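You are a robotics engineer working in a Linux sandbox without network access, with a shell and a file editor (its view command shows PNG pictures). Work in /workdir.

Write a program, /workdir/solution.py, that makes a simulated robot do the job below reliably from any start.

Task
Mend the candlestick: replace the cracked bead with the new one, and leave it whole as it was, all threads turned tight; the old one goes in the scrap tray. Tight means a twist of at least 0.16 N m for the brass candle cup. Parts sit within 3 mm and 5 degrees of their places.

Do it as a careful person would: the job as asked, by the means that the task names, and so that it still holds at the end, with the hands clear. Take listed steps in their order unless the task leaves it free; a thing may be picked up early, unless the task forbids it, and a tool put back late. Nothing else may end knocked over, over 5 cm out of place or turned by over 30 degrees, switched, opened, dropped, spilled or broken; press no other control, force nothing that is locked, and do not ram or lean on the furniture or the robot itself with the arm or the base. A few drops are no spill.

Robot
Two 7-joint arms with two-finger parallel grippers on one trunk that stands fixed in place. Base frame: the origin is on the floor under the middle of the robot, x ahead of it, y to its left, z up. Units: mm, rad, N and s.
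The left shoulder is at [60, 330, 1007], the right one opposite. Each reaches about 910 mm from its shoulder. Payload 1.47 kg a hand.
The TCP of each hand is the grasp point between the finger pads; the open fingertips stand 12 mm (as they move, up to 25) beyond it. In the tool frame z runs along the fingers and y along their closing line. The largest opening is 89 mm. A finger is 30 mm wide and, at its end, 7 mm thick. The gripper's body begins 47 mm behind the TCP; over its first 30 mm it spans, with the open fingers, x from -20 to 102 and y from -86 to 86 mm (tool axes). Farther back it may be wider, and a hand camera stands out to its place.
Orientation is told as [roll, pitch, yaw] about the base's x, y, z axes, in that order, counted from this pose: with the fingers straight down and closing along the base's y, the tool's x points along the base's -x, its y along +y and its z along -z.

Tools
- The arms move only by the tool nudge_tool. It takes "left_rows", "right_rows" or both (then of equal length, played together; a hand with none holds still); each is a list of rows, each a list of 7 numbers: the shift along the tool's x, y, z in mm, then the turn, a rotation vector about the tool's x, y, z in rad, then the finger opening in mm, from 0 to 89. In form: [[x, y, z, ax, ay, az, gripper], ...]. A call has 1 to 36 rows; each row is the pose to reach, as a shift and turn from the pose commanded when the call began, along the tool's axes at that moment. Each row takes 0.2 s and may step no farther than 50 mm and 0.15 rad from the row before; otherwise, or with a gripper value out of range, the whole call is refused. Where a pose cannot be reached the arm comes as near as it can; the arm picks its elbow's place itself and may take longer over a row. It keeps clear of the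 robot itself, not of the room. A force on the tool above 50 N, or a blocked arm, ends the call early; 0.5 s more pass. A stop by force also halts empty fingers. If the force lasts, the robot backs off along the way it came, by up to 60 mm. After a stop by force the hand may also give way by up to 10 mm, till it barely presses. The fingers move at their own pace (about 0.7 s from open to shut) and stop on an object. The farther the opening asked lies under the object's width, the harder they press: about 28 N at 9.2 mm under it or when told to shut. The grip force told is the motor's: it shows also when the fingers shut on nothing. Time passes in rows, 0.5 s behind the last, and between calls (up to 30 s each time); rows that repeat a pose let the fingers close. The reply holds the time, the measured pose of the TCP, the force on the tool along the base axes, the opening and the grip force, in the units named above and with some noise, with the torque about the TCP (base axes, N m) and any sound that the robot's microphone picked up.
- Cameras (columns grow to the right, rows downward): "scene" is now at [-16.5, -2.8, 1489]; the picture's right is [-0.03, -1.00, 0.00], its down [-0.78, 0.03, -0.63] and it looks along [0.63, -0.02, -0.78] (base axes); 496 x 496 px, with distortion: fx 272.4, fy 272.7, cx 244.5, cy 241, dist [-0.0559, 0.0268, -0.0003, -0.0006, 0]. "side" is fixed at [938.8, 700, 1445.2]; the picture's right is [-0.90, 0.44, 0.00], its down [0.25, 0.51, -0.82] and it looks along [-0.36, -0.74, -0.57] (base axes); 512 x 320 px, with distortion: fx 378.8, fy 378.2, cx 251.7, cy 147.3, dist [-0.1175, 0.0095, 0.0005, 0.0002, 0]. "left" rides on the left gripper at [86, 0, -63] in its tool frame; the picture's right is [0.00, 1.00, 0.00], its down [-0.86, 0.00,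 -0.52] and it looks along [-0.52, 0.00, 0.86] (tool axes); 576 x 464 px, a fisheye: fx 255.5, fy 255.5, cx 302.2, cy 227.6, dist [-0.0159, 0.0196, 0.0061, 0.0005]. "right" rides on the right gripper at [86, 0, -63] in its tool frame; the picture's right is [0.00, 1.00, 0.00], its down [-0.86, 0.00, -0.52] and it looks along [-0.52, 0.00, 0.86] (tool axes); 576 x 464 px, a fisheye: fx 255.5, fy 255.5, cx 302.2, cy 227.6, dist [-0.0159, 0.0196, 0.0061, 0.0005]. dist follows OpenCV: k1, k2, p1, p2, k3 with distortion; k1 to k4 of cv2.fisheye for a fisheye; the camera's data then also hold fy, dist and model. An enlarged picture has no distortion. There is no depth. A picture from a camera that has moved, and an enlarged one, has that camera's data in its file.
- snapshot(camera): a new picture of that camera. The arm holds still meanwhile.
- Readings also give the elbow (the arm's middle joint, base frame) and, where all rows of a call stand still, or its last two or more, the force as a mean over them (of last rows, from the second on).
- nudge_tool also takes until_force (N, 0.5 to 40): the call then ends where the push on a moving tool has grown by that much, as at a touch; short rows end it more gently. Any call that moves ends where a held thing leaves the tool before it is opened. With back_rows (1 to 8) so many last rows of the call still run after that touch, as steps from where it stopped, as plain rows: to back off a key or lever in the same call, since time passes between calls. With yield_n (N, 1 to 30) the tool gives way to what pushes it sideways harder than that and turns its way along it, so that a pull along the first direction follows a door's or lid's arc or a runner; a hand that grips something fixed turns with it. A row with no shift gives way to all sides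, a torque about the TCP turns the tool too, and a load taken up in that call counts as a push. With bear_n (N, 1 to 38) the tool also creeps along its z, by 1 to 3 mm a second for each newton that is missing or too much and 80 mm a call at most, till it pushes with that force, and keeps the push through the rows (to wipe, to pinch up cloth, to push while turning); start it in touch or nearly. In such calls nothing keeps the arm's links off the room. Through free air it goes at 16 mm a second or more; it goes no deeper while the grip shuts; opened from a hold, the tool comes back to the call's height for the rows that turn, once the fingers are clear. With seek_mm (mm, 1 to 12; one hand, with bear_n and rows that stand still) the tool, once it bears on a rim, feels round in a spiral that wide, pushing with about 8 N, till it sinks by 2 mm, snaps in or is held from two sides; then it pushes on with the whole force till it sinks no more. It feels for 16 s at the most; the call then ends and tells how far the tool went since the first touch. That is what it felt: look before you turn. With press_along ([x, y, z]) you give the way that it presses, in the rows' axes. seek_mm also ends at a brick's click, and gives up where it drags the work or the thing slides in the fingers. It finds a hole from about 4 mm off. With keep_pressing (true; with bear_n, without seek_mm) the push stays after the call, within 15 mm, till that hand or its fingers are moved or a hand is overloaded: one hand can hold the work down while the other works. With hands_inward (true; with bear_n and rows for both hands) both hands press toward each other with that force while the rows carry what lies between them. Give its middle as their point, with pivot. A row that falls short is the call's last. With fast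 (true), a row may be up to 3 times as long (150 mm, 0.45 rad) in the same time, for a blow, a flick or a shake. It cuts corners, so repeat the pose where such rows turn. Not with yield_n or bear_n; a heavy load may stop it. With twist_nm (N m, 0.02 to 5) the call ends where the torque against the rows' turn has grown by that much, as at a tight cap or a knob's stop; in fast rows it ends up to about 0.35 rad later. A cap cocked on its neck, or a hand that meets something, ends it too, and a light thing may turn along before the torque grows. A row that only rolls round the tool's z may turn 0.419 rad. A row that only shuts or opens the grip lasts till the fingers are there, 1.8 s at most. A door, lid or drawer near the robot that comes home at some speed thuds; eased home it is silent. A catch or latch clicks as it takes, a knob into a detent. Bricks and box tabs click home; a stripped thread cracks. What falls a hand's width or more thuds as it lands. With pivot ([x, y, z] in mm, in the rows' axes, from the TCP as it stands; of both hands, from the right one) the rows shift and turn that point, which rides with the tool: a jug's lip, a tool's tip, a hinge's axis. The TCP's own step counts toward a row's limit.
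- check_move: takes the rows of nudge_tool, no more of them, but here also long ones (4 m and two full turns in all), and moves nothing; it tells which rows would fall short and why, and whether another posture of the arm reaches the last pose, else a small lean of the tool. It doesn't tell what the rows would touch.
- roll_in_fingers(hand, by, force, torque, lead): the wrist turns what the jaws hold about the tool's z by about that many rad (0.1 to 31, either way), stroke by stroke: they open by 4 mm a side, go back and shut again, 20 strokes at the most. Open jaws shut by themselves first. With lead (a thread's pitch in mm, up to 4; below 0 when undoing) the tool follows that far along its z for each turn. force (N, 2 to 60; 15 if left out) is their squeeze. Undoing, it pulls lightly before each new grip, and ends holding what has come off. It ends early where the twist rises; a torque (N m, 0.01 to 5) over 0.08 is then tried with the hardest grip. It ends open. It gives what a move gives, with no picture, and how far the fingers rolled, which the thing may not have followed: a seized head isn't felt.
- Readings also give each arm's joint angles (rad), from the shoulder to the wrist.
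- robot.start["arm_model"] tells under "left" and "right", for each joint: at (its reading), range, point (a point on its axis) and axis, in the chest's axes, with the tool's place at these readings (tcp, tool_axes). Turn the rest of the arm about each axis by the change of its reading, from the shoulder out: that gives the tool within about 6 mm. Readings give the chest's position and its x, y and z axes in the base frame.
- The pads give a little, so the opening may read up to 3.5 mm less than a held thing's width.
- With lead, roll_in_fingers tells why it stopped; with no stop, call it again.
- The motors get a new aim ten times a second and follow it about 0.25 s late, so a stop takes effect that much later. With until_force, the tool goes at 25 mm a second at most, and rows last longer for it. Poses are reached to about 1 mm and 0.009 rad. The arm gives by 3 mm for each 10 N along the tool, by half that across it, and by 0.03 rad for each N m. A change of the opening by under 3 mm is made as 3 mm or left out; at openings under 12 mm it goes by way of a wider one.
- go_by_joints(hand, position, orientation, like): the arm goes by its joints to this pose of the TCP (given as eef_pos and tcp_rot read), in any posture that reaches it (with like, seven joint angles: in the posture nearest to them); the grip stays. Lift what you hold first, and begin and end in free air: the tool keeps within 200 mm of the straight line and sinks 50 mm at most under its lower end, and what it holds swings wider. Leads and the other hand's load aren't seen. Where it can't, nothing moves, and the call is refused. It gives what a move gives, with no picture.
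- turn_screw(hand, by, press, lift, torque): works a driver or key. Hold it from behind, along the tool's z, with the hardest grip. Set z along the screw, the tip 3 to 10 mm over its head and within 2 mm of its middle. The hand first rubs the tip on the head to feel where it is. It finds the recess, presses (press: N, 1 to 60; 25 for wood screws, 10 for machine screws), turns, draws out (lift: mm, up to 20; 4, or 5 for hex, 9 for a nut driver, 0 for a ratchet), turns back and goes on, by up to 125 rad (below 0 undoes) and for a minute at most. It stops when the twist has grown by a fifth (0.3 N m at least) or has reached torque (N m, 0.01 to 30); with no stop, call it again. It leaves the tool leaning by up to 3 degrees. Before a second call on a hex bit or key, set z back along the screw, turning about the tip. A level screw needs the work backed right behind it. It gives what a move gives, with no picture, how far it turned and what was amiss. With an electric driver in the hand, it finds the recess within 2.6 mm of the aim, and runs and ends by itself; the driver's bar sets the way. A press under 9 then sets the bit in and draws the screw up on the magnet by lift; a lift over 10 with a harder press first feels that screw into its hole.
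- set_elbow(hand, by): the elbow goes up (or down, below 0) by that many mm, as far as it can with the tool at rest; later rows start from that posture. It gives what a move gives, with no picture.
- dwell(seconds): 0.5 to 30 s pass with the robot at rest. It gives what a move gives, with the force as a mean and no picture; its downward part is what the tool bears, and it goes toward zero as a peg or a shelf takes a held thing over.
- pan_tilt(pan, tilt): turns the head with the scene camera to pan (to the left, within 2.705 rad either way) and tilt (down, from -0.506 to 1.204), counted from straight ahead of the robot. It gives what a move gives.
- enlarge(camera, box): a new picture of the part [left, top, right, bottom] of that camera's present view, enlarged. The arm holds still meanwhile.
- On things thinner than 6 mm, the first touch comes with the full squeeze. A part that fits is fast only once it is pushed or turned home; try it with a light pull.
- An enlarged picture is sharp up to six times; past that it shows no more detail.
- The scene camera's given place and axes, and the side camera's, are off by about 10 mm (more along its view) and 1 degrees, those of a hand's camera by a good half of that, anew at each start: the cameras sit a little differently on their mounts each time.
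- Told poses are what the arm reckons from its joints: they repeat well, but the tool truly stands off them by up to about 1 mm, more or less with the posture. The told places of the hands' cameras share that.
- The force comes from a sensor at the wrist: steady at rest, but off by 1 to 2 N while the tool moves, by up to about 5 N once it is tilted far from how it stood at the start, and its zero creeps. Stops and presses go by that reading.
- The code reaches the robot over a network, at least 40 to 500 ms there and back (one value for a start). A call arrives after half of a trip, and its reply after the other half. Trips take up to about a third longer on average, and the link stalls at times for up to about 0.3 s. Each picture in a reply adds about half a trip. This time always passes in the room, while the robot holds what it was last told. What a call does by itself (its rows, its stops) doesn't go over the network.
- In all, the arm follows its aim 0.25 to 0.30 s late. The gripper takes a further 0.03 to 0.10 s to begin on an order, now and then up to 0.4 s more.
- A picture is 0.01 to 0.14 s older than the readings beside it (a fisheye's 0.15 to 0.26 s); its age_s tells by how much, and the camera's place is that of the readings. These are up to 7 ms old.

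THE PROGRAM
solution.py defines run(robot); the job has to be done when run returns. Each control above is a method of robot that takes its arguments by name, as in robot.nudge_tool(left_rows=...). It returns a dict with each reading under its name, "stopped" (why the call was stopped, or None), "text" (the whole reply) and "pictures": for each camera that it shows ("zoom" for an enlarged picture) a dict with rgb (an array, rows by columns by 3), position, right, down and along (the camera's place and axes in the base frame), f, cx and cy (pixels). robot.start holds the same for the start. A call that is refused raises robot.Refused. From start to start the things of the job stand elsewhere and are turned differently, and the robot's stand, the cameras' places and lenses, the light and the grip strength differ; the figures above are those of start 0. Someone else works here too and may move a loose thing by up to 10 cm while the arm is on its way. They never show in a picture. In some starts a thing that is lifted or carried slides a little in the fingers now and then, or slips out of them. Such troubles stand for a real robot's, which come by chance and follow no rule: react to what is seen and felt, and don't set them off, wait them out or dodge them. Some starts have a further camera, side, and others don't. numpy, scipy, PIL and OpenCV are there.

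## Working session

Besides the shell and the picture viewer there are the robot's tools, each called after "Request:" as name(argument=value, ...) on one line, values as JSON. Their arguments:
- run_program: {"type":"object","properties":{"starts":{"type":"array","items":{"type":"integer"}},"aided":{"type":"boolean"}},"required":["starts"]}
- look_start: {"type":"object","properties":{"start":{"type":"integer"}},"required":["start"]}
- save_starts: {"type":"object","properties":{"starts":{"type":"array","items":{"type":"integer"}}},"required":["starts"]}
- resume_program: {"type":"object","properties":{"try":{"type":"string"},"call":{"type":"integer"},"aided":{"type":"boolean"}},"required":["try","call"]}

Start 0 reads:
time_s: 0.0
left_eef_pos: [408.1, 219.2, 1086.6]
left_tcp_rot: [0.0, -0.001, 0.0]
left_force: [0.0, 0.0, 0.0]
left_wrist_torque: [0.0, 0.0, 0.0]
left_width: 88.8
left_grip_force: 0.0
left_joint angles: [1.237, -0.539, -0.691, 2.061, -0.335, 1.515, -2.503]
left_elbow: [54.2, 450.0, 1278.9]
right_eef_pos: [352.9, -169.7, 1142.2]
right_tcp_rot: [-0.002, 0.0, 0.0]
right_force: [-0.1, 0.0, 0.1]
right_wrist_torque: [0.01, 0.0, 0.0]
right_width: 88.8
right_grip_force: 0.0
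right_joint angles: [1.058, -0.497, -0.384, 1.962, -0.182, 1.646, -2.44]
right_elbow: [29.1, -423.9, 1288.0]
chest position: [0.0, 0.0, 1007.0]
chest axes: [[1.0, 0.0, 0.0], [0.0, 1.0, 0.0], [0.0, 0.0, 1.0]]
head pan, tilt: [-0.033, 0.89]
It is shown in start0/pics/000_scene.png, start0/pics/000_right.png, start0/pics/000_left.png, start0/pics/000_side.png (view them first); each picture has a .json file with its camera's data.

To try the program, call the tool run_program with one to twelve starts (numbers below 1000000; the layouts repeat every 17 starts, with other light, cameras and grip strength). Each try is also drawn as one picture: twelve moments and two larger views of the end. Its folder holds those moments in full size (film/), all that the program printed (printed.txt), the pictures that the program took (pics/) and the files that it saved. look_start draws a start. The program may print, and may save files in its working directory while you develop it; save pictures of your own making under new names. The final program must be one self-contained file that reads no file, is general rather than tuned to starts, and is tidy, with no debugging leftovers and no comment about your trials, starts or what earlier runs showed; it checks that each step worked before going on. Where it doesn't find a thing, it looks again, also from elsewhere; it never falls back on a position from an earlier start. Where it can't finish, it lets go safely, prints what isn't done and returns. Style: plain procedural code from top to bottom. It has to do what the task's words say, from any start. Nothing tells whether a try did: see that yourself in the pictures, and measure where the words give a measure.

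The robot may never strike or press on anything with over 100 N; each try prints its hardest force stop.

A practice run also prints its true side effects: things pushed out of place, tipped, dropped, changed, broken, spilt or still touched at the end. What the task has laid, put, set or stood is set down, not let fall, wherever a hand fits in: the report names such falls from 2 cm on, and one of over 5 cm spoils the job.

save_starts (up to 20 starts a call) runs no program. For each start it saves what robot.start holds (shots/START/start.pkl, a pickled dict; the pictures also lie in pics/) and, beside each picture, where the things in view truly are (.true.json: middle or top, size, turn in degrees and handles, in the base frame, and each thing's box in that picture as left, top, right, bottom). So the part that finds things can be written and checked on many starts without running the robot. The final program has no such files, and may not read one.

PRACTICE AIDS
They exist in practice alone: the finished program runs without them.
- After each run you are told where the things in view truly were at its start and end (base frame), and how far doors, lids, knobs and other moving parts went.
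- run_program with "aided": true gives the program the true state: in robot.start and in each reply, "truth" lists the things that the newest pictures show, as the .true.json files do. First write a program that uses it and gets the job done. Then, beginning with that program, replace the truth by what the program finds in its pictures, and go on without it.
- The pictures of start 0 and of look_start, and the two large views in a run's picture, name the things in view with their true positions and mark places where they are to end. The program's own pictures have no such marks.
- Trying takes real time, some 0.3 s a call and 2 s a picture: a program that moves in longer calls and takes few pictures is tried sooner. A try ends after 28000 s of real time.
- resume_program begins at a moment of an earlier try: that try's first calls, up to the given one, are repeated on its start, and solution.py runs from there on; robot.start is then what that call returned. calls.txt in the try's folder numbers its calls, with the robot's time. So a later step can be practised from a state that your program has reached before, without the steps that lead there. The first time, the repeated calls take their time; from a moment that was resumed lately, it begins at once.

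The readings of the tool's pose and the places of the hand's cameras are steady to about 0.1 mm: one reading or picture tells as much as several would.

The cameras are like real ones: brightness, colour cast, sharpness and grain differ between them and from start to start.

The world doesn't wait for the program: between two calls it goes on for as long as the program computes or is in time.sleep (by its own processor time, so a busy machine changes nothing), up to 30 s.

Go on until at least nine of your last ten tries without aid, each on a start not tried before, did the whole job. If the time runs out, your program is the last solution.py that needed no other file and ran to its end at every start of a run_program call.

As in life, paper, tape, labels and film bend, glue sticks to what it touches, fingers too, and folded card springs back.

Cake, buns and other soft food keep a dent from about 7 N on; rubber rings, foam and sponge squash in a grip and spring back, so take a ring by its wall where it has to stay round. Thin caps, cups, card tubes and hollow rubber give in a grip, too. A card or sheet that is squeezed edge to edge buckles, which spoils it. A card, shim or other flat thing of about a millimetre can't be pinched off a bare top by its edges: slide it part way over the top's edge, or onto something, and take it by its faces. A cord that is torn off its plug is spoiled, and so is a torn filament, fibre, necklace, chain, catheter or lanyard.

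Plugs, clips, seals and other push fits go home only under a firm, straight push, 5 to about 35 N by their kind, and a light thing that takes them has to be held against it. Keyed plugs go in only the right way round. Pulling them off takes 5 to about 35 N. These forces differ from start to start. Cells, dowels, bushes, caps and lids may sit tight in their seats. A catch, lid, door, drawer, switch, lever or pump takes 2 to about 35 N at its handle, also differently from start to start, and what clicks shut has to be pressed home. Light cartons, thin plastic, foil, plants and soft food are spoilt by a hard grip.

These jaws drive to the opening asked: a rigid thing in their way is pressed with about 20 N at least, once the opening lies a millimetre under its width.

```bash
cd /workdir; ls -laR . | head -50; for f in start0/pics/*.json; do echo $f; cat $f; echo; done; nproc; python3 -V
```

```text
.:
total 16
drwxr-xr-x  4 agent agent 4096 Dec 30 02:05 .
drwxr-xr-x 22 root  root  4096 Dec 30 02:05 ..
drwxr-xr-x  2 agent agent 4096 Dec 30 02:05 pics
drwxr-xr-x  3 agent agent 4096 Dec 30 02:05 start0

./pics:
total 8
drwxr-xr-x 2 agent agent 4096 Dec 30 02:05 .
drwxr-xr-x 4 agent agent 4096 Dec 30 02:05 ..

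./start0:
total 12
drwxr-xr-x 3 agent agent 4096 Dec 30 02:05 .
drwxr-xr-x 4 agent agent 4096 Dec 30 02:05 ..
drwxr-xr-x 2 agent agent 4096 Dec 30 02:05 pics

./start0/pics:
total 1440
drwxr-xr-x 2 agent agent   4096 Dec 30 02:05 .
drwxr-xr-x 3 agent agent   4096 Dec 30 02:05 ..
-rw-r--r-- 1 agent agent    269 Jan  1  1970 000_left.json
-rw-r--r-- 1 agent agent 427473 Jan  1  1970 000_left.png
-rw-r--r-- 1 agent agent    271 Jan  1  1970 000_right.json
-rw-r--r-- 1 agent agent 341220 Jan  1  1970 000_right.png
-rw-r--r-- 1 agent agent    275 Jan  1  1970 000_scene.json
-rw-r--r-- 1 agent agent 378582 Jan  1  1970 000_scene.png
-rw-r--r-- 1 agent agent    274 Jan  1  1970 000_side.json
-rw-r--r-- 1 agent agent 292525 Jan  1  1970 000_side.png
start0/pics/000_left.json
{"position": [322.7, 219.6, 1149.1], "right": [-0.0016, 1.0, 0.0013], "down": [0.8547, 0.0007, 0.5191], "along": [0.5191, 0.0019, -0.8547], "f": 255.5, "cx": 302.2, "cy": 227.6, "fy": 255.5, "dist": [-0.0159, 0.0196, 0.0061, 0.0005], "model": "fisheye", "age_s": 0.221}
start0/pics/000_right.json
{"position": [266.3, -168.5, 1205.2], "right": [-0.0016, 1.0, -0.0006], "down": [0.8555, 0.0017, 0.5178], "along": [0.5178, 0.0003, -0.8555], "f": 255.5, "cx": 302.2, "cy": 227.6, "fy": 255.5, "dist": [-0.0159, 0.0196, 0.0061, 0.0005], "model": "fisheye", "age_s": 0.202}
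start0/pics/000_scene.json
{"position": [-16.5, -2.8, 1489.0], "right": [-0.0327, -0.9995, 0.0], "down": [-0.7771, 0.0254, -0.6289], "along": [0.6285, -0.0206, -0.7775], "f": 272.4, "cx": 244.5, "cy": 241.0, "fy": 272.7, "dist": [-0.0559, 0.0268, -0.0003, -0.0006, 0], "model": "radial", "age_s": 0.02}
start0/pics/000_side.json
{"position": [938.8, 700.0, 1445.2], "right": [-0.8983, 0.4394, 0.0], "down": [0.2502, 0.5115, -0.8221], "along": [-0.3612, -0.7384, -0.5694], "f": 378.8, "cx": 251.7, "cy": 147.3, "fy": 378.2, "dist": [-0.1175, 0.0095, 0.0005, 0.0002, 0], "model": "radial", "age_s": 0.023}
2
Python 3.13.15
```

View /workdir/start0/pics/000_scene.png

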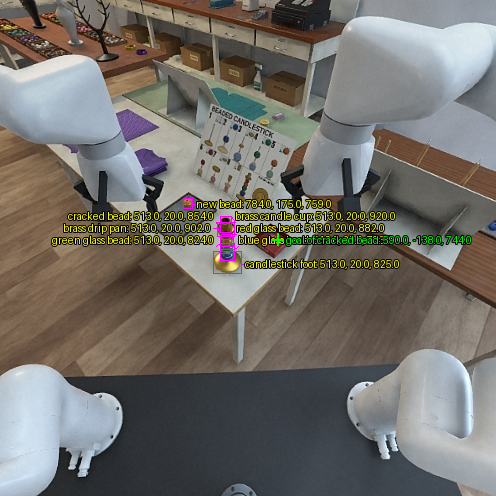

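View /workdir/start0/pics/000_right.png

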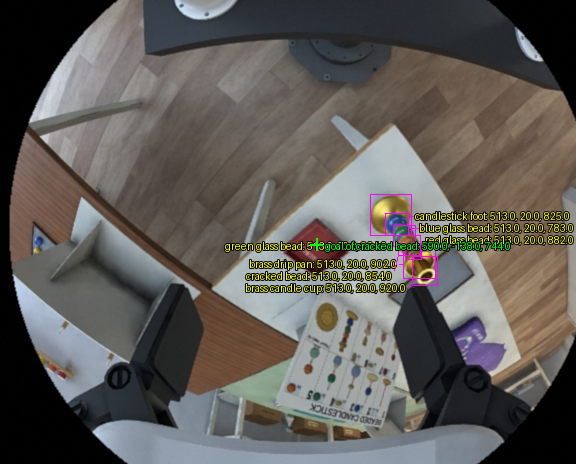

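View /workdir/start0/pics/000_left.png

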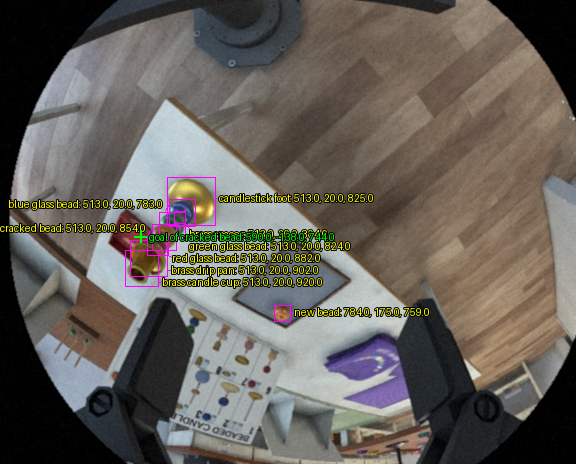

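View /workdir/start0/pics/000_side.png

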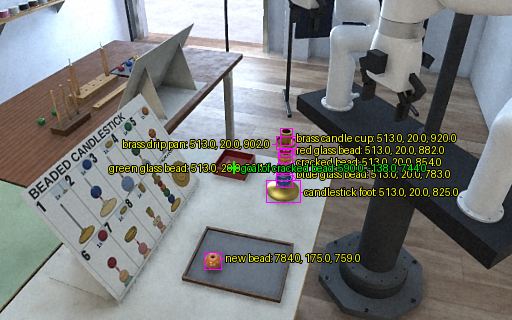

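Request:
save_starts(starts=[0,1,2,3,4,5,6,7,8,9,10,11,12,13,14,15,16])

```text
shots/0: start.pkl, pics/000_scene.true.json, pics/000_right.true.json, pics/000_left.true.json, pics/000_side.true.json
shots/1: start.pkl, pics/000_scene.true.json, pics/000_right.true.json, pics/000_left.true.json, pics/000_side.true.json
shots/2: start.pkl, pics/000_scene.true.json, pics/000_right.true.json, pics/000_left.true.json, pics/000_side.true.json
shots/3: start.pkl, pics/000_scene.true.json, pics/000_right.true.json, pics/000_left.true.json, pics/000_side.true.json
shots/4: start.pkl, pics/000_scene.true.json, pics/000_right.true.json, pics/000_left.true.json, pics/000_side.true.json
shots/5: start.pkl, pics/000_scene.true.json, pics/000_right.true.json, pics/000_left.true.json, pics/000_side.true.json
shots/6: start.pkl, pics/000_scene.true.json, pics/000_right.true.json, pics/000_left.true.json, pics/000_side.true.json
shots/7: start.pkl, pics/000_scene.true.json, pics/000_right.true.json, pics/000_left.true.json, pics/000_side.true.json
shots/8: start.pkl, pics/000_scene.true.json, pics/000_right.true.json, pics/000_left.true.json, pics/000_side.true.json
shots/9: start.pkl, pics/000_scene.true.json, pics/000_right.true.json, pics/000_left.true.json, pics/000_side.true.json
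shots/10: start.pkl, pics/000_scene.true.json, pics/000_right.true.json, pics/000_left.true.json, pics/000_side.true.json
shots/11: start.pkl, pics/000_scene.true.json, pics/000_right.true.json, pics/000_left.true.json, pics/000_side.true.json
shots/12: start.pkl, pics/000_scene.true.json, pics/000_right.true.json, pics/000_left.true.json, pics/000_side.true.json
shots/13: start.pkl, pics/000_scene.true.json, pics/000_right.true.json, pics/000_left.true.json, pics/000_side.true.json
shots/14: start.pkl, pics/000_scene.true.json, pics/000_right.true.json, pics/000_left.true.json, pics/000_side.true.json
shots/15: start.pkl, pics/000_scene.true.json, pics/000_right.true.json, pics/000_left.true.json, pics/000_side.true.json
shots/16: start.pkl, pics/000_scene.true.json, pics/000_right.true.json, pics/000_left.true.json, pics/000_side.true.json
```

```bash
cd /workdir; ls -R shots/0 shots/1; cat shots/0/pics/000_scene.true.json; echo; python3 -c "
import pickle
d=pickle.load(open('shots/0/start.pkl','rb'))
for k,v in d.items():
    if k=='pictures':
        for c,p in v.items(): print(c,{a:(b if a!='rgb' else b.shape) for a,b in p.items()})
    else: print(k,repr(v))
"
```

```text
shots/0:
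pics
start.pkl

shots/0/pics:
000_left.json
000_left.png
000_left.true.json
000_right.json
000_right.png
000_right.true.json
000_scene.json
000_scene.png
000_scene.true.json
000_side.json
000_side.png
000_side.true.json

shots/1:
pics
start.pkl

shots/1/pics:
000_left.json
000_left.png
000_left.true.json
000_right.json
000_right.png
000_right.true.json
000_scene.json
000_scene.png
000_scene.true.json
000_side.json
000_side.png
000_side.true.json
{"time_s": 0.0, "things": [{"name": "candlestick foot", "centre": [513.0, 20.0, 825.0], "size": [92.0, 92.0, 171.0], "yaw": 160.0, "tilt": 0, "foot_top_z": [740.0, 911.0], "box": [213, 251, 241, 273]}, {"name": "blue glass bead", "centre": [513.0, 20.0, 783.0], "size": [46.0, 44.0, 34.0], "yaw": 160.0, "tilt": 0, "foot_top_z": [766.0, 800.0], "box": [220, 249, 234, 260]}, {"name": "brass spacer", "centre": [513.0, 20.0, 804.0], "size": [26.0, 25.0, 9.0], "yaw": 160.0, "tilt": 0, "foot_top_z": [800.0, 809.0]}, {"name": "green glass bead", "centre": [513.0, 20.0, 824.0], "size": [42.0, 40.0, 31.0], "yaw": 160.0, "tilt": 0, "foot_top_z": [809.0, 840.0], "box": [220, 243, 234, 253]}, {"name": "new bead", "centre": [784.0, 175.0, 759.0], "size": [38.0, 36.0, 29.0], "yaw": -131.0, "tilt": 0, "foot_top_z": [745.0, 774.0], "box": [183, 198, 192, 208]}, {"name": "red glass bead", "centre": [513.0, 20.0, 882.0], "size": [33.0, 31.0, 26.0], "yaw": 160.0, "tilt": 0, "foot_top_z": [869.0, 895.0], "box": [221, 234, 232, 239]}, {"name": "brass drip pan", "centre": [513.0, 20.0, 902.0], "size": [52.0, 52.0, 15.0], "yaw": 160.0, "tilt": 0, "foot_top_z": [895.0, 910.0], "box": [217, 222, 234, 236]}, {"name": "brass candle cup", "centre": [513.0, 20.0, 920.0], "size": [29.0, 29.0, 38.0], "yaw": 160.0, "tilt": 0, "foot_top_z": [901.0, 939.0], "box":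 [220, 216, 231, 232]}, {"name": "cracked bead", "centre": [513.0, 20.0, 854.0], "size": [38.0, 36.0, 29.0], "yaw": 160.0, "tilt": 0, "foot_top_z": [840.0, 869.0], "box": [220, 236, 233, 246]}, {"name": "scrap tray", "top": [590.0, -138.0, 744.0], "size": [90.0, 90.0], "yaw": -135.0}]}
stopped None
text 'time_s: 0.0\nleft_eef_pos: [408.1, 219.2, 1086.6]\nleft_tcp_rot: [0.0, -0.001, 0.0]\nleft_force: [0.0, 0.0, 0.0]\nleft_wrist_torque: [0.0, 0.0, 0.0]\nleft_width: 88.8\nleft_grip_force: 0.0\nleft_joint angles: [1.237, -0.539, -0.691, 2.061, -0.335, 1.515, -2.503]\nleft_elbow: [54.2, 450.0, 1278.9]\nright_eef_pos: [352.9, -169.7, 1142.2]\nright_tcp_rot: [-0.002, 0.0, 0.0]\nright_force: [-0.1, 0.0, 0.1]\nright_wrist_torque: [0.01, 0.0, 0.0]\nright_width: 88.8\nright_grip_force: 0.0\nright_joint angles: [1.058, -0.497, -0.384, 1.962, -0.182, 1.646, -2.44]\nright_elbow: [29.1, -423.9, 1288.0]\nchest position: [0.0, 0.0, 1007.0]\nchest axes: [[1.0, 0.0, 0.0], [0.0, 1.0, 0.0], [0.0, 0.0, 1.0]]\nhead pan, tilt: [-0.033, 0.89]'
time_s 0.0
left_eef_pos [408.1, 219.2, 1086.6]
left_tcp_rot [0.0, -0.001, 0.0]
left_force [0.0, 0.0, 0.0]
left_wrist_torque [0.0, 0.0, 0.0]
left_width 88.8
left_grip_force 0.0
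left_joint angles [1.237, -0.539, -0.691, 2.061, -0.335, 1.515, -2.503]
left_elbow [54.2, 450.0, 1278.9]
right_eef_pos [352.9, -169.7, 1142.2]
right_tcp_rot [-0.002, 0.0, 0.0]
right_force [-0.1, 0.0, 0.1]
right_wrist_torque [0.01, 0.0, 0.0]
right_width 88.8
right_grip_force 0.0
right_joint angles [1.058, -0.497, -0.384, 1.962, -0.182, 1.646, -2.44]
right_elbow [29.1, -423.9, 1288.0]
chest position [0.0, 0.0, 1007.0]
chest axes [[1.0, 0.0, 0.0], [0.0, 1.0, 0.0], [0.0, 0.0, 1.0]]
head pan, tilt [-0.033, 0.89]
scene {'position': array([ -16.5,   -2.8, 1489. ]), 'right': array([-0.0327, -0.9995,  0.    ]), 'down': array([-0.7771,  0.0254, -0.6289]), 'along': array([ 0.6285, -0.0206, -0.7775]), 'f': 272.4, 'cx': 244.5, 'cy': 241.0, 'fy': 272.7, 'dist': array([-0.0559,  0.0268, -0.0003, -0.0006,  0.    ]), 'model': 'radial', 'age_s': 0.02, 'rgb': (496, 496, 3)}
right {'position': array([ 266.3, -168.5, 1205.2]), 'right': array([-1.6e-03,  1.0e+00, -6.0e-04]), 'down': array([0.8555, 0.0017, 0.5178]), 'along': array([ 5.178e-01,  3.000e-04, -8.555e-01]), 'f': 255.5, 'cx': 302.2, 'cy': 227.6, 'fy': 255.5, 'dist': array([-0.0159,  0.0196,  0.0061,  0.0005]), 'model': 'fisheye', 'age_s': 0.202, 'rgb': (464, 576, 3)}
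left {'position': array([ 322.7,  219.6, 1149.1]), 'right': array([-0.0016,  1.    ,  0.0013]), 'down': array([8.547e-01, 7.000e-04, 5.191e-01]), 'along': array([ 0.5191,  0.0019, -0.8547]), 'f': 255.5, 'cx': 302.2, 'cy': 227.6, 'fy': 255.5, 'dist': array([-0.0159,  0.0196,  0.0061,  0.0005]), 'model': 'fisheye', 'age_s': 0.221, 'rgb': (464, 576, 3)}
side {'position': array([ 938.8,  700. , 1445.2]), 'right': array([-0.8983,  0.4394,  0.    ]), 'down': array([ 0.2502,  0.5115, -0.8221]), 'along': array([-0.3612, -0.7384, -0.5694]), 'f': 378.8, 'cx': 251.7, 'cy': 147.3, 'fy': 378.2, 'dist': array([-0.1175,  0.0095,  0.0005,  0.0002,  0.    ]), 'model': 'radial', 'age_s': 0.023, 'rgb': (320, 512, 3)}
arm_model {'left': {'at': [1.23674, -0.53913, -0.69098, 2.06141, -0.33528, 1.51407, -2.50228], 'range': [[-3.05433, 3.05433], [-2.02458, 2.05949], [-3.05433, 3.05433], [-0.05236, 3.15905], [-3.05433, 3.05433], [-1.65806, 3.10669], [-3.05433, 3.05433]], 'point': [[60.0, 330.0, 0.0], [60.0, 330.0, 0.0], [10.7, 472.1, 251.5], [53.7, 450.3, 272.2], [346.6, 264.4, 326.4], [346.6, 264.4, 326.4], [407.8, 219.1, 229.4]], 'axis': [[0.0, 0.0, -1.0], [0.9447, 0.3279, 0.0], [0.1683, -0.4849, -0.8582], [0.5487, 0.7694, -0.3271], [-0.8016, 0.5952, 0.0554], [0.5962, 0.8028, 0.0014], [-0.0018, -0.0004, 1.0]], 'slides': [False, False, False, False, False, False, False], 'tcp': [408.1, 219.1, 79.6], 'tool_axes': [[-1.0, -0.0006, -0.0018], [-0.0006, 1.0, 0.0004], [0.0018, 0.0004, -1.0]]}, 'right': {'at': [1.05697, -0.49812, -0.38432, 1.96175, -0.18221, 1.64654, -2.44032], 'range': [[-3.05433, 3.05433], [-2.02458, 2.05949], [-3.05433, 3.05433], [-0.05236, 3.15905], [-3.05433, 3.05433], [-1.65806, 3.10669], [-3.05433, 3.05433]], 'point': [[60.0, -330.0, 0.0], [60.0, -330.0, 0.0], [-8.8, -451.9, 257.4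], [29.4, -424.3, 280.7], [294.8, -218.1, 382.2], [294.8, -218.1, 382.2], [352.9, -169.3, 285.2]], 'axis': [[0.0, 0.0, 1.0], [-0.8709, 0.4915, 0.0], [-0.2348, -0.416, 0.8785], [-0.6454, 0.7426, 0.1792], [0.7615, 0.6438, 0.0746], [-0.6455, 0.7637, -0.0016], [0.0002, -0.0019, -1.0]], 'slides': [False, False, False, False, False, False, False], 'tcp': [352.9, -169.5, 135.4], 'tool_axes': [[-1.0, -0.0004, -0.0002], [-0.0004, 1.0, -0.0019], [0.0002, -0.0019, -1.0]]}}
```

```bash
cd /workdir; cat > summ.py <<'E'
import pickle,json,glob,sys
for s in (map(int,sys.argv[1:]) if len(sys.argv)>1 else range(17)):
    d=pickle.load(open(f'shots/{s}/start.pkl','rb'))
    T={}
    for f in glob.glob(f'shots/{s}/pics/*.true.json'):
        for t in json.load(open(f))['things']: T[t['name']]=t
    print('==',s,list(d['pictures']),d['left_eef_pos'],d['right_eef_pos'],d['left_tcp_rot'],d['right_tcp_rot'],d['head pan, tilt'],d['chest position'])
    for n,t in sorted(T.items(),key=lambda a:a[1].get('foot_top_z',[0])[0]):
        print('   ',n,t.get('centre',t.get('top')),t['size'],t['yaw'],t.get('foot_top_z'),t.get('tilt'))
E
python3 summ.py
```

```text
== 0 ['scene', 'right', 'left', 'side'] [408.1, 219.2, 1086.6] [352.9, -169.7, 1142.2] [0.0, -0.001, 0.0] [-0.002, 0.0, 0.0] [-0.033, 0.89] [0.0, 0.0, 1007.0]
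    scrap tray [590.0, -138.0, 744.0] [90.0, 90.0] -135.0 None None
    candlestick foot [513.0, 20.0, 825.0] [92.0, 92.0, 171.0] 160.0 [740.0, 911.0] 0
    new bead [784.0, 175.0, 759.0] [38.0, 36.0, 29.0] -131.0 [745.0, 774.0] 0
    blue glass bead [513.0, 20.0, 783.0] [46.0, 44.0, 34.0] 160.0 [766.0, 800.0] 0
    brass spacer [513.0, 20.0, 804.0] [26.0, 25.0, 9.0] 160.0 [800.0, 809.0] 0
    green glass bead [513.0, 20.0, 824.0] [42.0, 40.0, 31.0] 160.0 [809.0, 840.0] 0
    cracked bead [513.0, 20.0, 854.0] [38.0, 36.0, 29.0] 160.0 [840.0, 869.0] 0
    red glass bead [513.0, 20.0, 882.0] [33.0, 31.0, 26.0] 160.0 [869.0, 895.0] 0
    brass drip pan [513.0, 20.0, 902.0] [52.0, 52.0, 15.0] 160.0 [895.0, 910.0] 0
    brass candle cup [513.0, 20.0, 920.0] [29.0, 29.0, 38.0] 160.0 [901.0, 939.0] 0
== 1 ['scene', 'right', 'left', 'side'] [414.6, 205.3, 1116.8] [364.2, -143.2, 1156.2] [0.002, 0.002, 0.0] [-0.002, 0.0, 0.0] [-0.093, 0.867] [0.1, 0.0, 1007.1]
    scrap tray [590.0, -138.0, 744.0] [90.0, 90.0] -135.0 None None
    candlestick foot [562.0, 90.0, 825.0] [92.0, 92.0, 171.0] -134.0 [740.0, 911.0] 0
    new bead [838.0, 183.0, 759.0] [38.0, 36.0, 29.0] -130.0 [745.0, 774.0] 0
    blue glass bead [562.0, 90.0, 783.0] [46.0, 44.0, 34.0] -134.0 [766.0, 800.0] 0
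    green glass bead [562.0, 90.0, 824.0] [42.0, 40.0, 31.0] -134.0 [809.0, 840.0] 0
    cracked bead [562.0, 90.0, 854.0] [38.0, 36.0, 29.0] -134.0 [840.0, 869.0] 0
    red glass bead [562.0, 90.0, 882.0] [33.0, 31.0, 26.0] -134.0 [869.0, 895.0] 0
    brass drip pan [562.0, 90.0, 902.0] [52.0, 52.0, 15.0] -134.0 [895.0, 910.0] 0
    brass candle cup [562.0, 90.0, 920.0] [29.0, 29.0, 38.0] -134.0 [901.0, 939.0] 0
== 2 ['scene', 'right', 'left', 'side'] [353.3, 168.2, 1100.3] [351.6, -172.5, 1164.1] [-0.002, 0.0, -0.002] [0.0, 0.0, 0.0] [0.086, 0.859] [-0.0, 0.0, 1006.9]
    scrap tray [565.0, -230.0, 744.0] [90.0, 90.0] -90.0 None None
    candlestick foot [467.0, -28.0, 825.0] [92.0, 92.0, 171.0] -80.0 [740.0, 911.0] 0
    repair tray [466.0, 165.0, 746.0] [160.0, 220.0, 12.0] -60.0 [740.0, 752.0] 0
    new bead [501.0, 214.0, 759.0] [38.0, 36.0, 29.0] -60.0 [745.0, 774.0] 0
    blue glass bead [467.0, -28.0, 783.0] [46.0, 44.0, 34.0] -80.0 [766.0, 800.0] 0
    green glass bead [467.0, -28.0, 824.0] [42.0, 40.0, 31.0] -80.0 [809.0, 840.0] 0
    cracked bead [467.0, -28.0, 854.0] [38.0, 36.0, 29.0] -80.0 [840.0, 869.0] 0
    red glass bead [467.0, -28.0, 882.0] [33.0, 31.0, 26.0] -80.0 [869.0, 895.0] 0
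    brass drip pan [467.0, -28.0, 902.0] [52.0, 52.0, 15.0] -80.0 [895.0, 910.0] 0
    brass candle cup [467.0, -28.0, 920.0] [29.0, 29.0, 38.0] -80.0 [901.0, 939.0] 0
== 3 ['scene', 'right', 'left', 'side'] [388.6, 47.9, 1097.3] [421.3, -259.4, 1098.7] [0.0, 0.0, 0.0] [0.002, 0.0, -0.002] [-0.131, 0.998] [-0.1, -0.1, 1007.0]
    candlestick foot [376.0, -156.0, 825.0] [92.0, 92.0, 171.0] -48.0 [740.0, 911.0] 0
    scrap tray [520.0, -55.0, 754.0] [100.0, 100.0, 28.0] 100.0 [740.0, 768.0] 0
    repair tray [471.0, 129.0, 746.0] [160.0, 220.0, 12.0] -78.0 [740.0, 752.0] 0
    leaflet [736.0, -46.0, 873.0] [420.0, 193.0, 265.0] -90.0 [740.0, 1005.0] 0
    new bead [520.0, 165.0, 759.0] [38.0, 36.0, 29.0] -78.0 [745.0, 774.0] 0
    blue glass bead [376.0, -156.0, 783.0] [46.0, 44.0, 34.0] -48.0 [766.0, 800.0] 0
    brass spacer [376.0, -156.0, 804.0] [26.0, 25.0, 9.0] -48.0 [800.0, 809.0] 0
    green glass bead [376.0, -156.0, 824.0] [42.0, 40.0, 31.0] -48.0 [809.0, 840.0] 0
    cracked bead [376.0, -156.0, 854.0] [38.0, 36.0, 29.0] -48.0 [840.0, 869.0] 0
    red glass bead [376.0, -156.0, 882.0] [33.0, 31.0, 26.0] -48.0 [869.0, 895.0] 0
    brass drip pan [375.0, -156.0, 902.0] [52.0, 52.0, 15.0] -48.0 [895.0, 910.0] 0
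    brass candle cup [376.0, -156.0, 920.0] [29.0, 29.0, 38.0] -48.0 [901.0, 939.0] 0
== 4 ['scene', 'right', 'left', 'side'] [462.4, 22.6, 1133.1] [473.4, -382.1, 1071.9] [0.0, 0.0, 0.0] [0.0, -0.002, 0.0] [-0.108, 1.018] [0.0, 0.1, 1007.0]
    candlestick foot [459.0, -217.0, 825.0] [92.0, 92.0, 171.0] -166.0 [740.0, 911.0] 0
    scrap tray [555.0, -315.0, 754.0] [100.0, 100.0, 28.0] -135.0 [740.0, 768.0] 0
    leaflet [795.0, -321.0, 873.0] [420.0, 193.0, 265.0] -135.0 [740.0, 1005.0] 0
    new bead [781.0, -43.0, 759.0] [38.0, 36.0, 29.0] -153.0 [745.0, 774.0] 0
    blue glass bead [459.0, -217.0, 783.0] [46.0, 44.0, 34.0] -166.0 [766.0, 800.0] 0
    green glass bead [459.0, -217.0, 824.0] [42.0, 40.0, 31.0] -166.0 [809.0, 840.0] 0
    cracked bead [459.0, -217.0, 854.0] [38.0, 36.0, 29.0] -166.0 [840.0, 869.0] 0
    red glass bead [459.0, -217.0, 882.0] [33.0, 31.0, 26.0] -166.0 [869.0, 895.0] 0
    brass drip pan [459.0, -217.0, 902.0] [52.0, 52.0, 15.0] -166.0 [895.0, 910.0] 0
    brass candle cup [459.0, -217.0, 920.0] [29.0, 29.0, 38.0] -166.0 [901.0, 939.0] 0
== 5 ['scene', 'right', 'left', 'side'] [377.5, 268.0, 1079.9] [386.1, -65.1, 1146.3] [0.0, 0.0, 0.0] [-0.002, -0.002, 0.002] [0.178, 0.766] [-0.0, 0.1, 1007.1]
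    scrap tray [702.0, 32.0, 744.0] [90.0, 90.0] -174.0 None None
    candlestick foot [572.0, 146.0, 825.0] [92.0, 92.0, 171.0] -131.0 [740.0, 911.0] 0
    new bead [851.0, 162.0, 759.0] [38.0, 36.0, 29.0] -143.0 [745.0, 774.0] 0
    blue glass bead [572.0, 146.0, 783.0] [46.0, 44.0, 34.0] -131.0 [766.0, 800.0] 0
    green glass bead [572.0, 146.0, 824.0] [42.0, 40.0, 31.0] -131.0 [809.0, 840.0] 0
    cracked bead [572.0, 146.0, 854.0] [38.0, 36.0, 29.0] -131.0 [840.0, 869.0] 0
    red glass bead [572.0, 146.0, 882.0] [33.0, 31.0, 26.0] -131.0 [869.0, 895.0] 0
    brass drip pan [572.0, 146.0, 902.0] [52.0, 52.0, 15.0] -131.0 [895.0, 910.0] 0
    brass candle cup [572.0, 146.0, 920.0] [29.0, 29.0, 38.0] -131.0 [901.0, 939.0] 0
== 6 ['scene', 'right', 'left', 'side'] [364.4, 143.3, 1169.0] [358.4, -158.7, 1107.3] [0.002, 0.0, 0.0] [0.0, 0.0, -0.002] [-0.028, 0.902] [0.1, -0.2, 1007.1]
    candlestick foot [512.0, -75.0, 825.0] [92.0, 92.0, 171.0] -58.0 [740.0, 911.0] 0
    scrap tray [565.0, -230.0, 754.0] [100.0, 100.0, 28.0] -90.0 [740.0, 768.0] 0
    repair tray [436.0, 164.0, 746.0] [160.0, 220.0, 12.0] -60.0 [740.0, 752.0] 0
    new bead [471.0, 213.0, 759.0] [38.0, 36.0, 29.0] -60.0 [745.0, 774.0] 0
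    blue glass bead [512.0, -75.0, 783.0] [46.0, 44.0, 34.0] -58.0 [766.0, 800.0] 0
    green glass bead [512.0, -75.0, 824.0] [42.0, 40.0, 31.0] -58.0 [809.0, 840.0] 0
    cracked bead [512.0, -75.0, 854.0] [38.0, 36.0, 29.0] -58.0 [840.0, 869.0] 0
    red glass bead [512.0, -75.0, 882.0] [33.0, 31.0, 26.0] -58.0 [869.0, 895.0] 0
    brass drip pan [512.0, -75.0, 902.0] [52.0, 52.0, 15.0] -58.0 [895.0, 910.0] 0
    brass candle cup [512.0, -75.0, 920.0] [29.0, 29.0, 38.0] -58.0 [901.0, 939.0] 0
== 7 ['scene', 'right', 'left', 'side'] [344.7, 186.6, 1146.4] [377.8, -104.2, 1171.7] [0.0, 0.0, 0.0] [0.002, 0.0, -0.002] [0.031, 0.897] [0.2, 0.1, 1007.0]
    scrap tray [655.0, 40.0, 744.0] [90.0, 90.0] 127.0 None None
    candlestick foot [476.0, 17.0, 825.0] [92.0, 92.0, 171.0] -122.0 [740.0, 911.0] 0
    new bead [821.0, 231.0, 759.0] [38.0, 36.0, 29.0] -101.0 [745.0, 774.0] 0
    blue glass bead [476.0, 17.0, 783.0] [46.0, 44.0, 34.0] -122.0 [766.0, 800.0] 0
    green glass bead [476.0, 17.0, 824.0] [42.0, 40.0, 31.0] -122.0 [809.0, 840.0] 0
    cracked bead [476.0, 17.0, 854.0] [38.0, 36.0, 29.0] -122.0 [840.0, 869.0] 0
    red glass bead [476.0, 17.0, 882.0] [33.0, 31.0, 26.0] -122.0 [869.0, 895.0] 0
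    brass drip pan [476.0, 17.0, 902.0] [52.0, 52.0, 15.0] -122.0 [895.0, 910.0] 0
    brass candle cup [476.0, 17.0, 920.0] [29.0, 29.0, 38.0] -122.0 [901.0, 939.0] 0
== 8 ['scene', 'right', 'left', 'side'] [319.3, 26.8, 1144.1] [381.9, -360.2, 1082.1] [0.0, 0.0, 0.0] [0.0, 0.0, 0.002] [-0.171, 0.869] [-0.1, -0.1, 1007.1]
    scrap tray [597.0, -57.0, 744.0] [90.0, 90.0] -31.0 None None
    candlestick foot [472.0, -220.0, 825.0] [92.0, 92.0, 171.0] -114.0 [740.0, 911.0] 0
    new bead [849.0, -13.0, 759.0] [38.0, 36.0, 29.0] -134.0 [745.0, 774.0] 0
    blue glass bead [472.0, -220.0, 783.0] [46.0, 44.0, 34.0] -114.0 [766.0, 800.0] 0
    green glass bead [472.0, -220.0, 824.0] [42.0, 40.0, 31.0] -114.0 [809.0, 840.0] 0
    cracked bead [472.0, -220.0, 854.0] [38.0, 36.0, 29.0] -114.0 [840.0, 869.0] 0
    red glass bead [472.0, -219.0, 882.0] [33.0, 31.0, 26.0] -114.0 [869.0, 895.0] 0
    brass drip pan [472.0, -219.0, 902.0] [52.0, 52.0, 15.0] -114.0 [895.0, 910.0] 0
    brass candle cup [472.0, -220.0, 920.0] [29.0, 29.0, 38.0] -114.0 [901.0, 939.0] 0
== 9 ['scene', 'right', 'left', 'side'] [379.5, 97.9, 1123.7] [387.2, -252.3, 1103.5] [0.002, 0.0, 0.0] [0.002, 0.0, -0.007] [-0.054, 0.841] [0.0, 0.1, 1006.9]
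    candlestick foot [678.0, -79.0, 825.0] [92.0, 92.0, 171.0] 171.0 [740.0, 911.0] 0
    scrap tray [462.0, -110.0, 754.0] [100.0, 100.0, 28.0] 74.0 [740.0, 768.0] 0
    new bead [859.0, 82.0, 759.0] [38.0, 36.0, 29.0] -113.0 [745.0, 774.0] 0
    blue glass bead [678.0, -79.0, 783.0] [46.0, 44.0, 34.0] 171.0 [766.0, 800.0] 0
    green glass bead [678.0, -79.0, 824.0] [42.0, 40.0, 31.0] 171.0 [809.0, 840.0] 0
    cracked bead [678.0, -79.0, 854.0] [38.0, 36.0, 29.0] 171.0 [840.0, 869.0] 0
    red glass bead [678.0, -79.0, 882.0] [33.0, 31.0, 26.0] 171.0 [869.0, 895.0] 0
    brass drip pan [678.0, -79.0, 902.0] [52.0, 52.0, 15.0] 171.0 [895.0, 910.0] 0
    brass candle cup [678.0, -79.0, 920.0] [29.0, 29.0, 38.0] 171.0 [901.0, 939.0] 0
== 10 ['scene', 'right', 'left', 'side'] [373.3, 118.5, 1152.4] [341.4, -191.4, 1110.2] [0.0, 0.0, 0.0] [0.0, 0.0, 0.0] [-0.07, 0.852] [0.1, 0.0, 1007.1]
    candlestick foot [627.0, -62.0, 825.0] [92.0, 92.0, 171.0] -109.0 [740.0, 911.0] 0
    scrap tray [520.0, -209.0, 754.0] [100.0, 100.0, 28.0] -135.0 [740.0, 768.0] 0
    new bead [789.0, 111.0, 759.0] [38.0, 36.0, 29.0] -127.0 [745.0, 774.0] 0
    blue glass bead [627.0, -62.0, 783.0] [46.0, 44.0, 34.0] -109.0 [766.0, 800.0] 0
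    green glass bead [627.0, -62.0, 824.0] [42.0, 40.0, 31.0] -109.0 [809.0, 840.0] 0
    cracked bead [627.0, -62.0, 854.0] [38.0, 36.0, 29.0] -109.0 [840.0, 869.0] 0
    red glass bead [627.0, -62.0, 882.0] [33.0, 31.0, 26.0] -109.0 [869.0, 895.0] 0
    brass drip pan [627.0, -62.0, 902.0] [52.0, 52.0, 15.0] -109.0 [895.0, 910.0] 0
    brass candle cup [627.0, -62.0, 920.0] [29.0, 29.0, 38.0] -109.0 [901.0, 939.0] 0
== 11 ['scene', 'right', 'left', 'side'] [352.4, 170.1, 1113.0] [338.4, -196.2, 1154.4] [0.0, 0.0, -0.001] [-0.003, 0.002, 0.002] [-0.005, 0.984] [0.1, -0.1, 1007.0]
    candlestick foot [404.0, -35.0, 825.0] [92.0, 92.0, 171.0] -143.0 [740.0, 911.0] 0
    scrap tray [515.0, -180.0, 754.0] [100.0, 100.0, 28.0] -90.0 [740.0, 768.0] 0
    repair tray [419.0, 217.0, 746.0] [160.0, 220.0, 12.0] -107.0 [740.0, 752.0] 0
    new bead [479.0, 226.0, 759.0] [38.0, 36.0, 29.0] -107.0 [745.0, 774.0] 0
    blue glass bead [404.0, -35.0, 783.0] [46.0, 44.0, 34.0] -143.0 [766.0, 800.0] 0
    brass spacer [404.0, -35.0, 804.0] [26.0, 25.0, 9.0] -143.0 [800.0, 809.0] 0
    green glass bead [404.0, -35.0, 824.0] [42.0, 40.0, 31.0] -143.0 [809.0, 840.0] 0
    cracked bead [404.0, -35.0, 854.0] [38.0, 36.0, 29.0] -143.0 [840.0, 869.0] 0
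    red glass bead [404.0, -35.0, 882.0] [33.0, 31.0, 26.0] -143.0 [869.0, 895.0] 0
    brass drip pan [404.0, -35.0, 902.0] [52.0, 52.0, 15.0] -143.0 [895.0, 910.0] 0
    brass candle cup [404.0, -35.0, 920.0] [29.0, 29.0, 38.0] -143.0 [901.0, 939.0] 0
== 12 ['scene', 'right', 'left', 'side'] [378.7, 100.4, 1110.3] [349.3, -178.0, 1163.9] [0.0, 0.0, 0.0] [-0.002, 0.002, -0.002] [-0.237, 0.894] [-0.1, -0.0, 1006.9]
    scrap tray [520.0, -279.0, 744.0] [90.0, 90.0] -135.0 None None
    candlestick foot [514.0, -60.0, 825.0] [92.0, 92.0, 171.0] -156.0 [740.0, 911.0] 0
    new bead [740.0, 15.0, 759.0] [38.0, 36.0, 29.0] -123.0 [745.0, 774.0] 0
    blue glass bead [514.0, -60.0, 783.0] [46.0, 44.0, 34.0] -156.0 [766.0, 800.0] 0
    brass spacer [514.0, -60.0, 804.0] [26.0, 25.0, 9.0] -156.0 [800.0, 809.0] 0
    green glass bead [514.0, -60.0, 824.0] [42.0, 40.0, 31.0] -156.0 [809.0, 840.0] 0
    cracked bead [514.0, -60.0, 854.0] [38.0, 36.0, 29.0] -156.0 [840.0, 869.0] 0
    red glass bead [514.0, -60.0, 882.0] [33.0, 31.0, 26.0] -156.0 [869.0, 895.0] 0
    brass drip pan [514.0, -60.0, 902.0] [52.0, 52.0, 15.0] -156.0 [895.0, 910.0] 0
    brass candle cup [514.0, -60.0, 920.0] [29.0, 29.0, 38.0] -156.0 [901.0, 939.0] 0
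== 13 ['scene', 'right', 'left', 'side'] [383.3, 79.9, 1150.7] [313.1, -234.8, 1167.0] [0.0, 0.002, 0.002] [0.002, 0.0, 0.0] [-0.138, 0.894] [0.1, 0.0, 1006.9]
    scrap tray [586.0, -183.0, 744.0] [90.0, 90.0] -43.0 None None
    candlestick foot [475.0, -90.0, 825.0] [92.0, 92.0, 171.0] -147.0 [740.0, 911.0] 0
    new bead [747.0, -29.0, 759.0] [38.0, 36.0, 29.0] -126.0 [745.0, 774.0] 0
    blue glass bead [475.0, -90.0, 783.0] [46.0, 44.0, 34.0] -147.0 [766.0, 800.0] 0
    green glass bead [475.0, -90.0, 824.0] [42.0, 40.0, 31.0] -147.0 [809.0, 840.0] 0
    cracked bead [475.0, -90.0, 854.0] [38.0, 36.0, 29.0] -147.0 [840.0, 869.0] 0
    red glass bead [475.0, -90.0, 882.0] [33.0, 31.0, 26.0] -147.0 [869.0, 895.0] 0
    brass drip pan [475.0, -90.0, 902.0] [52.0, 52.0, 15.0] -147.0 [895.0, 910.0] 0
    brass candle cup [475.0, -90.0, 920.0] [29.0, 29.0, 38.0] -147.0 [901.0, 939.0] 0
== 14 ['scene', 'right', 'left', 'side'] [385.0, 72.7, 1155.9] [353.3, -168.1, 1104.9] [0.0, 0.0, 0.002] [-0.002, 0.002, 0.002] [-0.077, 0.915] [-0.0, -0.1, 1006.7]
    candlestick foot [422.0, -71.0, 825.0] [92.0, 92.0, 171.0] -105.0 [740.0, 911.0] 0
    scrap tray [520.0, -209.0, 754.0] [100.0, 100.0, 28.0] -135.0 [740.0, 768.0] 0
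    new bead [788.0, 95.0, 759.0] [38.0, 36.0, 29.0] -130.0 [745.0, 774.0] 0
    blue glass bead [422.0, -71.0, 783.0] [46.0, 44.0, 34.0] -105.0 [766.0, 800.0] 0
    green glass bead [422.0, -71.0, 824.0] [42.0, 40.0, 31.0] -105.0 [809.0, 840.0] 0
    cracked bead [422.0, -71.0, 854.0] [38.0, 36.0, 29.0] -105.0 [840.0, 869.0] 0
    red glass bead [422.0, -71.0, 882.0] [33.0, 31.0, 26.0] -105.0 [869.0, 895.0] 0
    brass drip pan [422.0, -71.0, 902.0] [52.0, 52.0, 15.0] -105.0 [895.0, 910.0] 0
    brass candle cup [422.0, -71.0, 920.0] [29.0, 29.0, 38.0] -105.0 [901.0, 939.0] 0
== 15 ['scene', 'right', 'left', 'side'] [425.0, 182.0, 1068.3] [360.7, -151.8, 1103.2] [0.0, 0.0, -0.002] [0.001, 0.002, 0.002] [-0.122, 0.902] [0.1, -0.0, 1007.1]
    candlestick foot [513.0, -14.0, 825.0] [92.0, 92.0, 171.0] -167.0 [740.0, 911.0] 0
    scrap tray [520.0, -209.0, 754.0] [100.0, 100.0, 28.0] -135.0 [740.0, 768.0] 0
    repair tray [726.0, 149.0, 746.0] [160.0, 220.0, 12.0] -145.0 [740.0, 752.0] 0
    new bead [778.0, 118.0, 759.0] [38.0, 36.0, 29.0] -145.0 [745.0, 774.0] 0
    blue glass bead [513.0, -14.0, 783.0] [46.0, 44.0, 34.0] -167.0 [766.0, 800.0] 0
    brass spacer [513.0, -14.0, 804.0] [26.0, 25.0, 9.0] -167.0 [800.0, 809.0] 0
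    green glass bead [513.0, -14.0, 824.0] [42.0, 40.0, 31.0] -167.0 [809.0, 840.0] 0
    cracked bead [513.0, -14.0, 854.0] [38.0, 36.0, 29.0] -167.0 [840.0, 869.0] 0
    red glass bead [513.0, -14.0, 882.0] [33.0, 31.0, 26.0] -167.0 [869.0, 895.0] 0
    brass drip pan [513.0, -14.0, 902.0] [52.0, 52.0, 15.0] -167.0 [895.0, 910.0] 0
    brass candle cup [513.0, -14.0, 920.0] [29.0, 29.0, 38.0] -167.0 [901.0, 939.0] 0
== 16 ['scene', 'right', 'left', 'side'] [365.2, 143.2, 1112.0] [354.6, -166.9, 1149.8] [0.0, 0.0, 0.0] [0.0, 0.0, 0.0] [-0.058, 0.794] [0.0, -0.0, 1006.9]
    candlestick foot [546.0, 35.0, 825.0] [92.0, 92.0, 171.0] -109.0 [740.0, 911.0] 0
    scrap tray [555.0, -173.0, 754.0] [100.0, 100.0, 28.0] -135.0 [740.0, 768.0] 0
    new bead [782.0, 181.0, 759.0] [38.0, 36.0, 29.0] -97.0 [745.0, 774.0] 0
    blue glass bead [546.0, 35.0, 783.0] [46.0, 44.0, 34.0] -109.0 [766.0, 800.0] 0
    green glass bead [546.0, 35.0, 824.0] [42.0, 40.0, 31.0] -109.0 [809.0, 840.0] 0
    cracked bead [546.0, 35.0, 854.0] [38.0, 36.0, 29.0] -109.0 [840.0, 869.0] 0
    red glass bead [546.0, 35.0, 882.0] [33.0, 31.0, 26.0] -109.0 [869.0, 895.0] 0
    brass drip pan [546.0, 35.0, 902.0] [52.0, 52.0, 15.0] -109.0 [895.0, 910.0] 0
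    brass candle cup [546.0, 35.0, 920.0] [29.0, 29.0, 38.0] -109.0 [901.0, 939.0] 0
```

```bash
cd /workdir; mkdir -p v; python3 -c "
from PIL import Image
import pickle
for k,rng in enumerate([range(0,6),range(6,12),range(12,17)]):
    im=Image.new('RGB',(496*3,496*2))
    for i,s in enumerate(rng):
        d=pickle.load(open(f'shots/{s}/start.pkl','rb'))
        im.paste(Image.fromarray(d['pictures']['scene']['rgb']),(496*(i%3),496*(i//3)))
    im.save(f'v/scene{k}.png')
"
```

```text
(no output)
```

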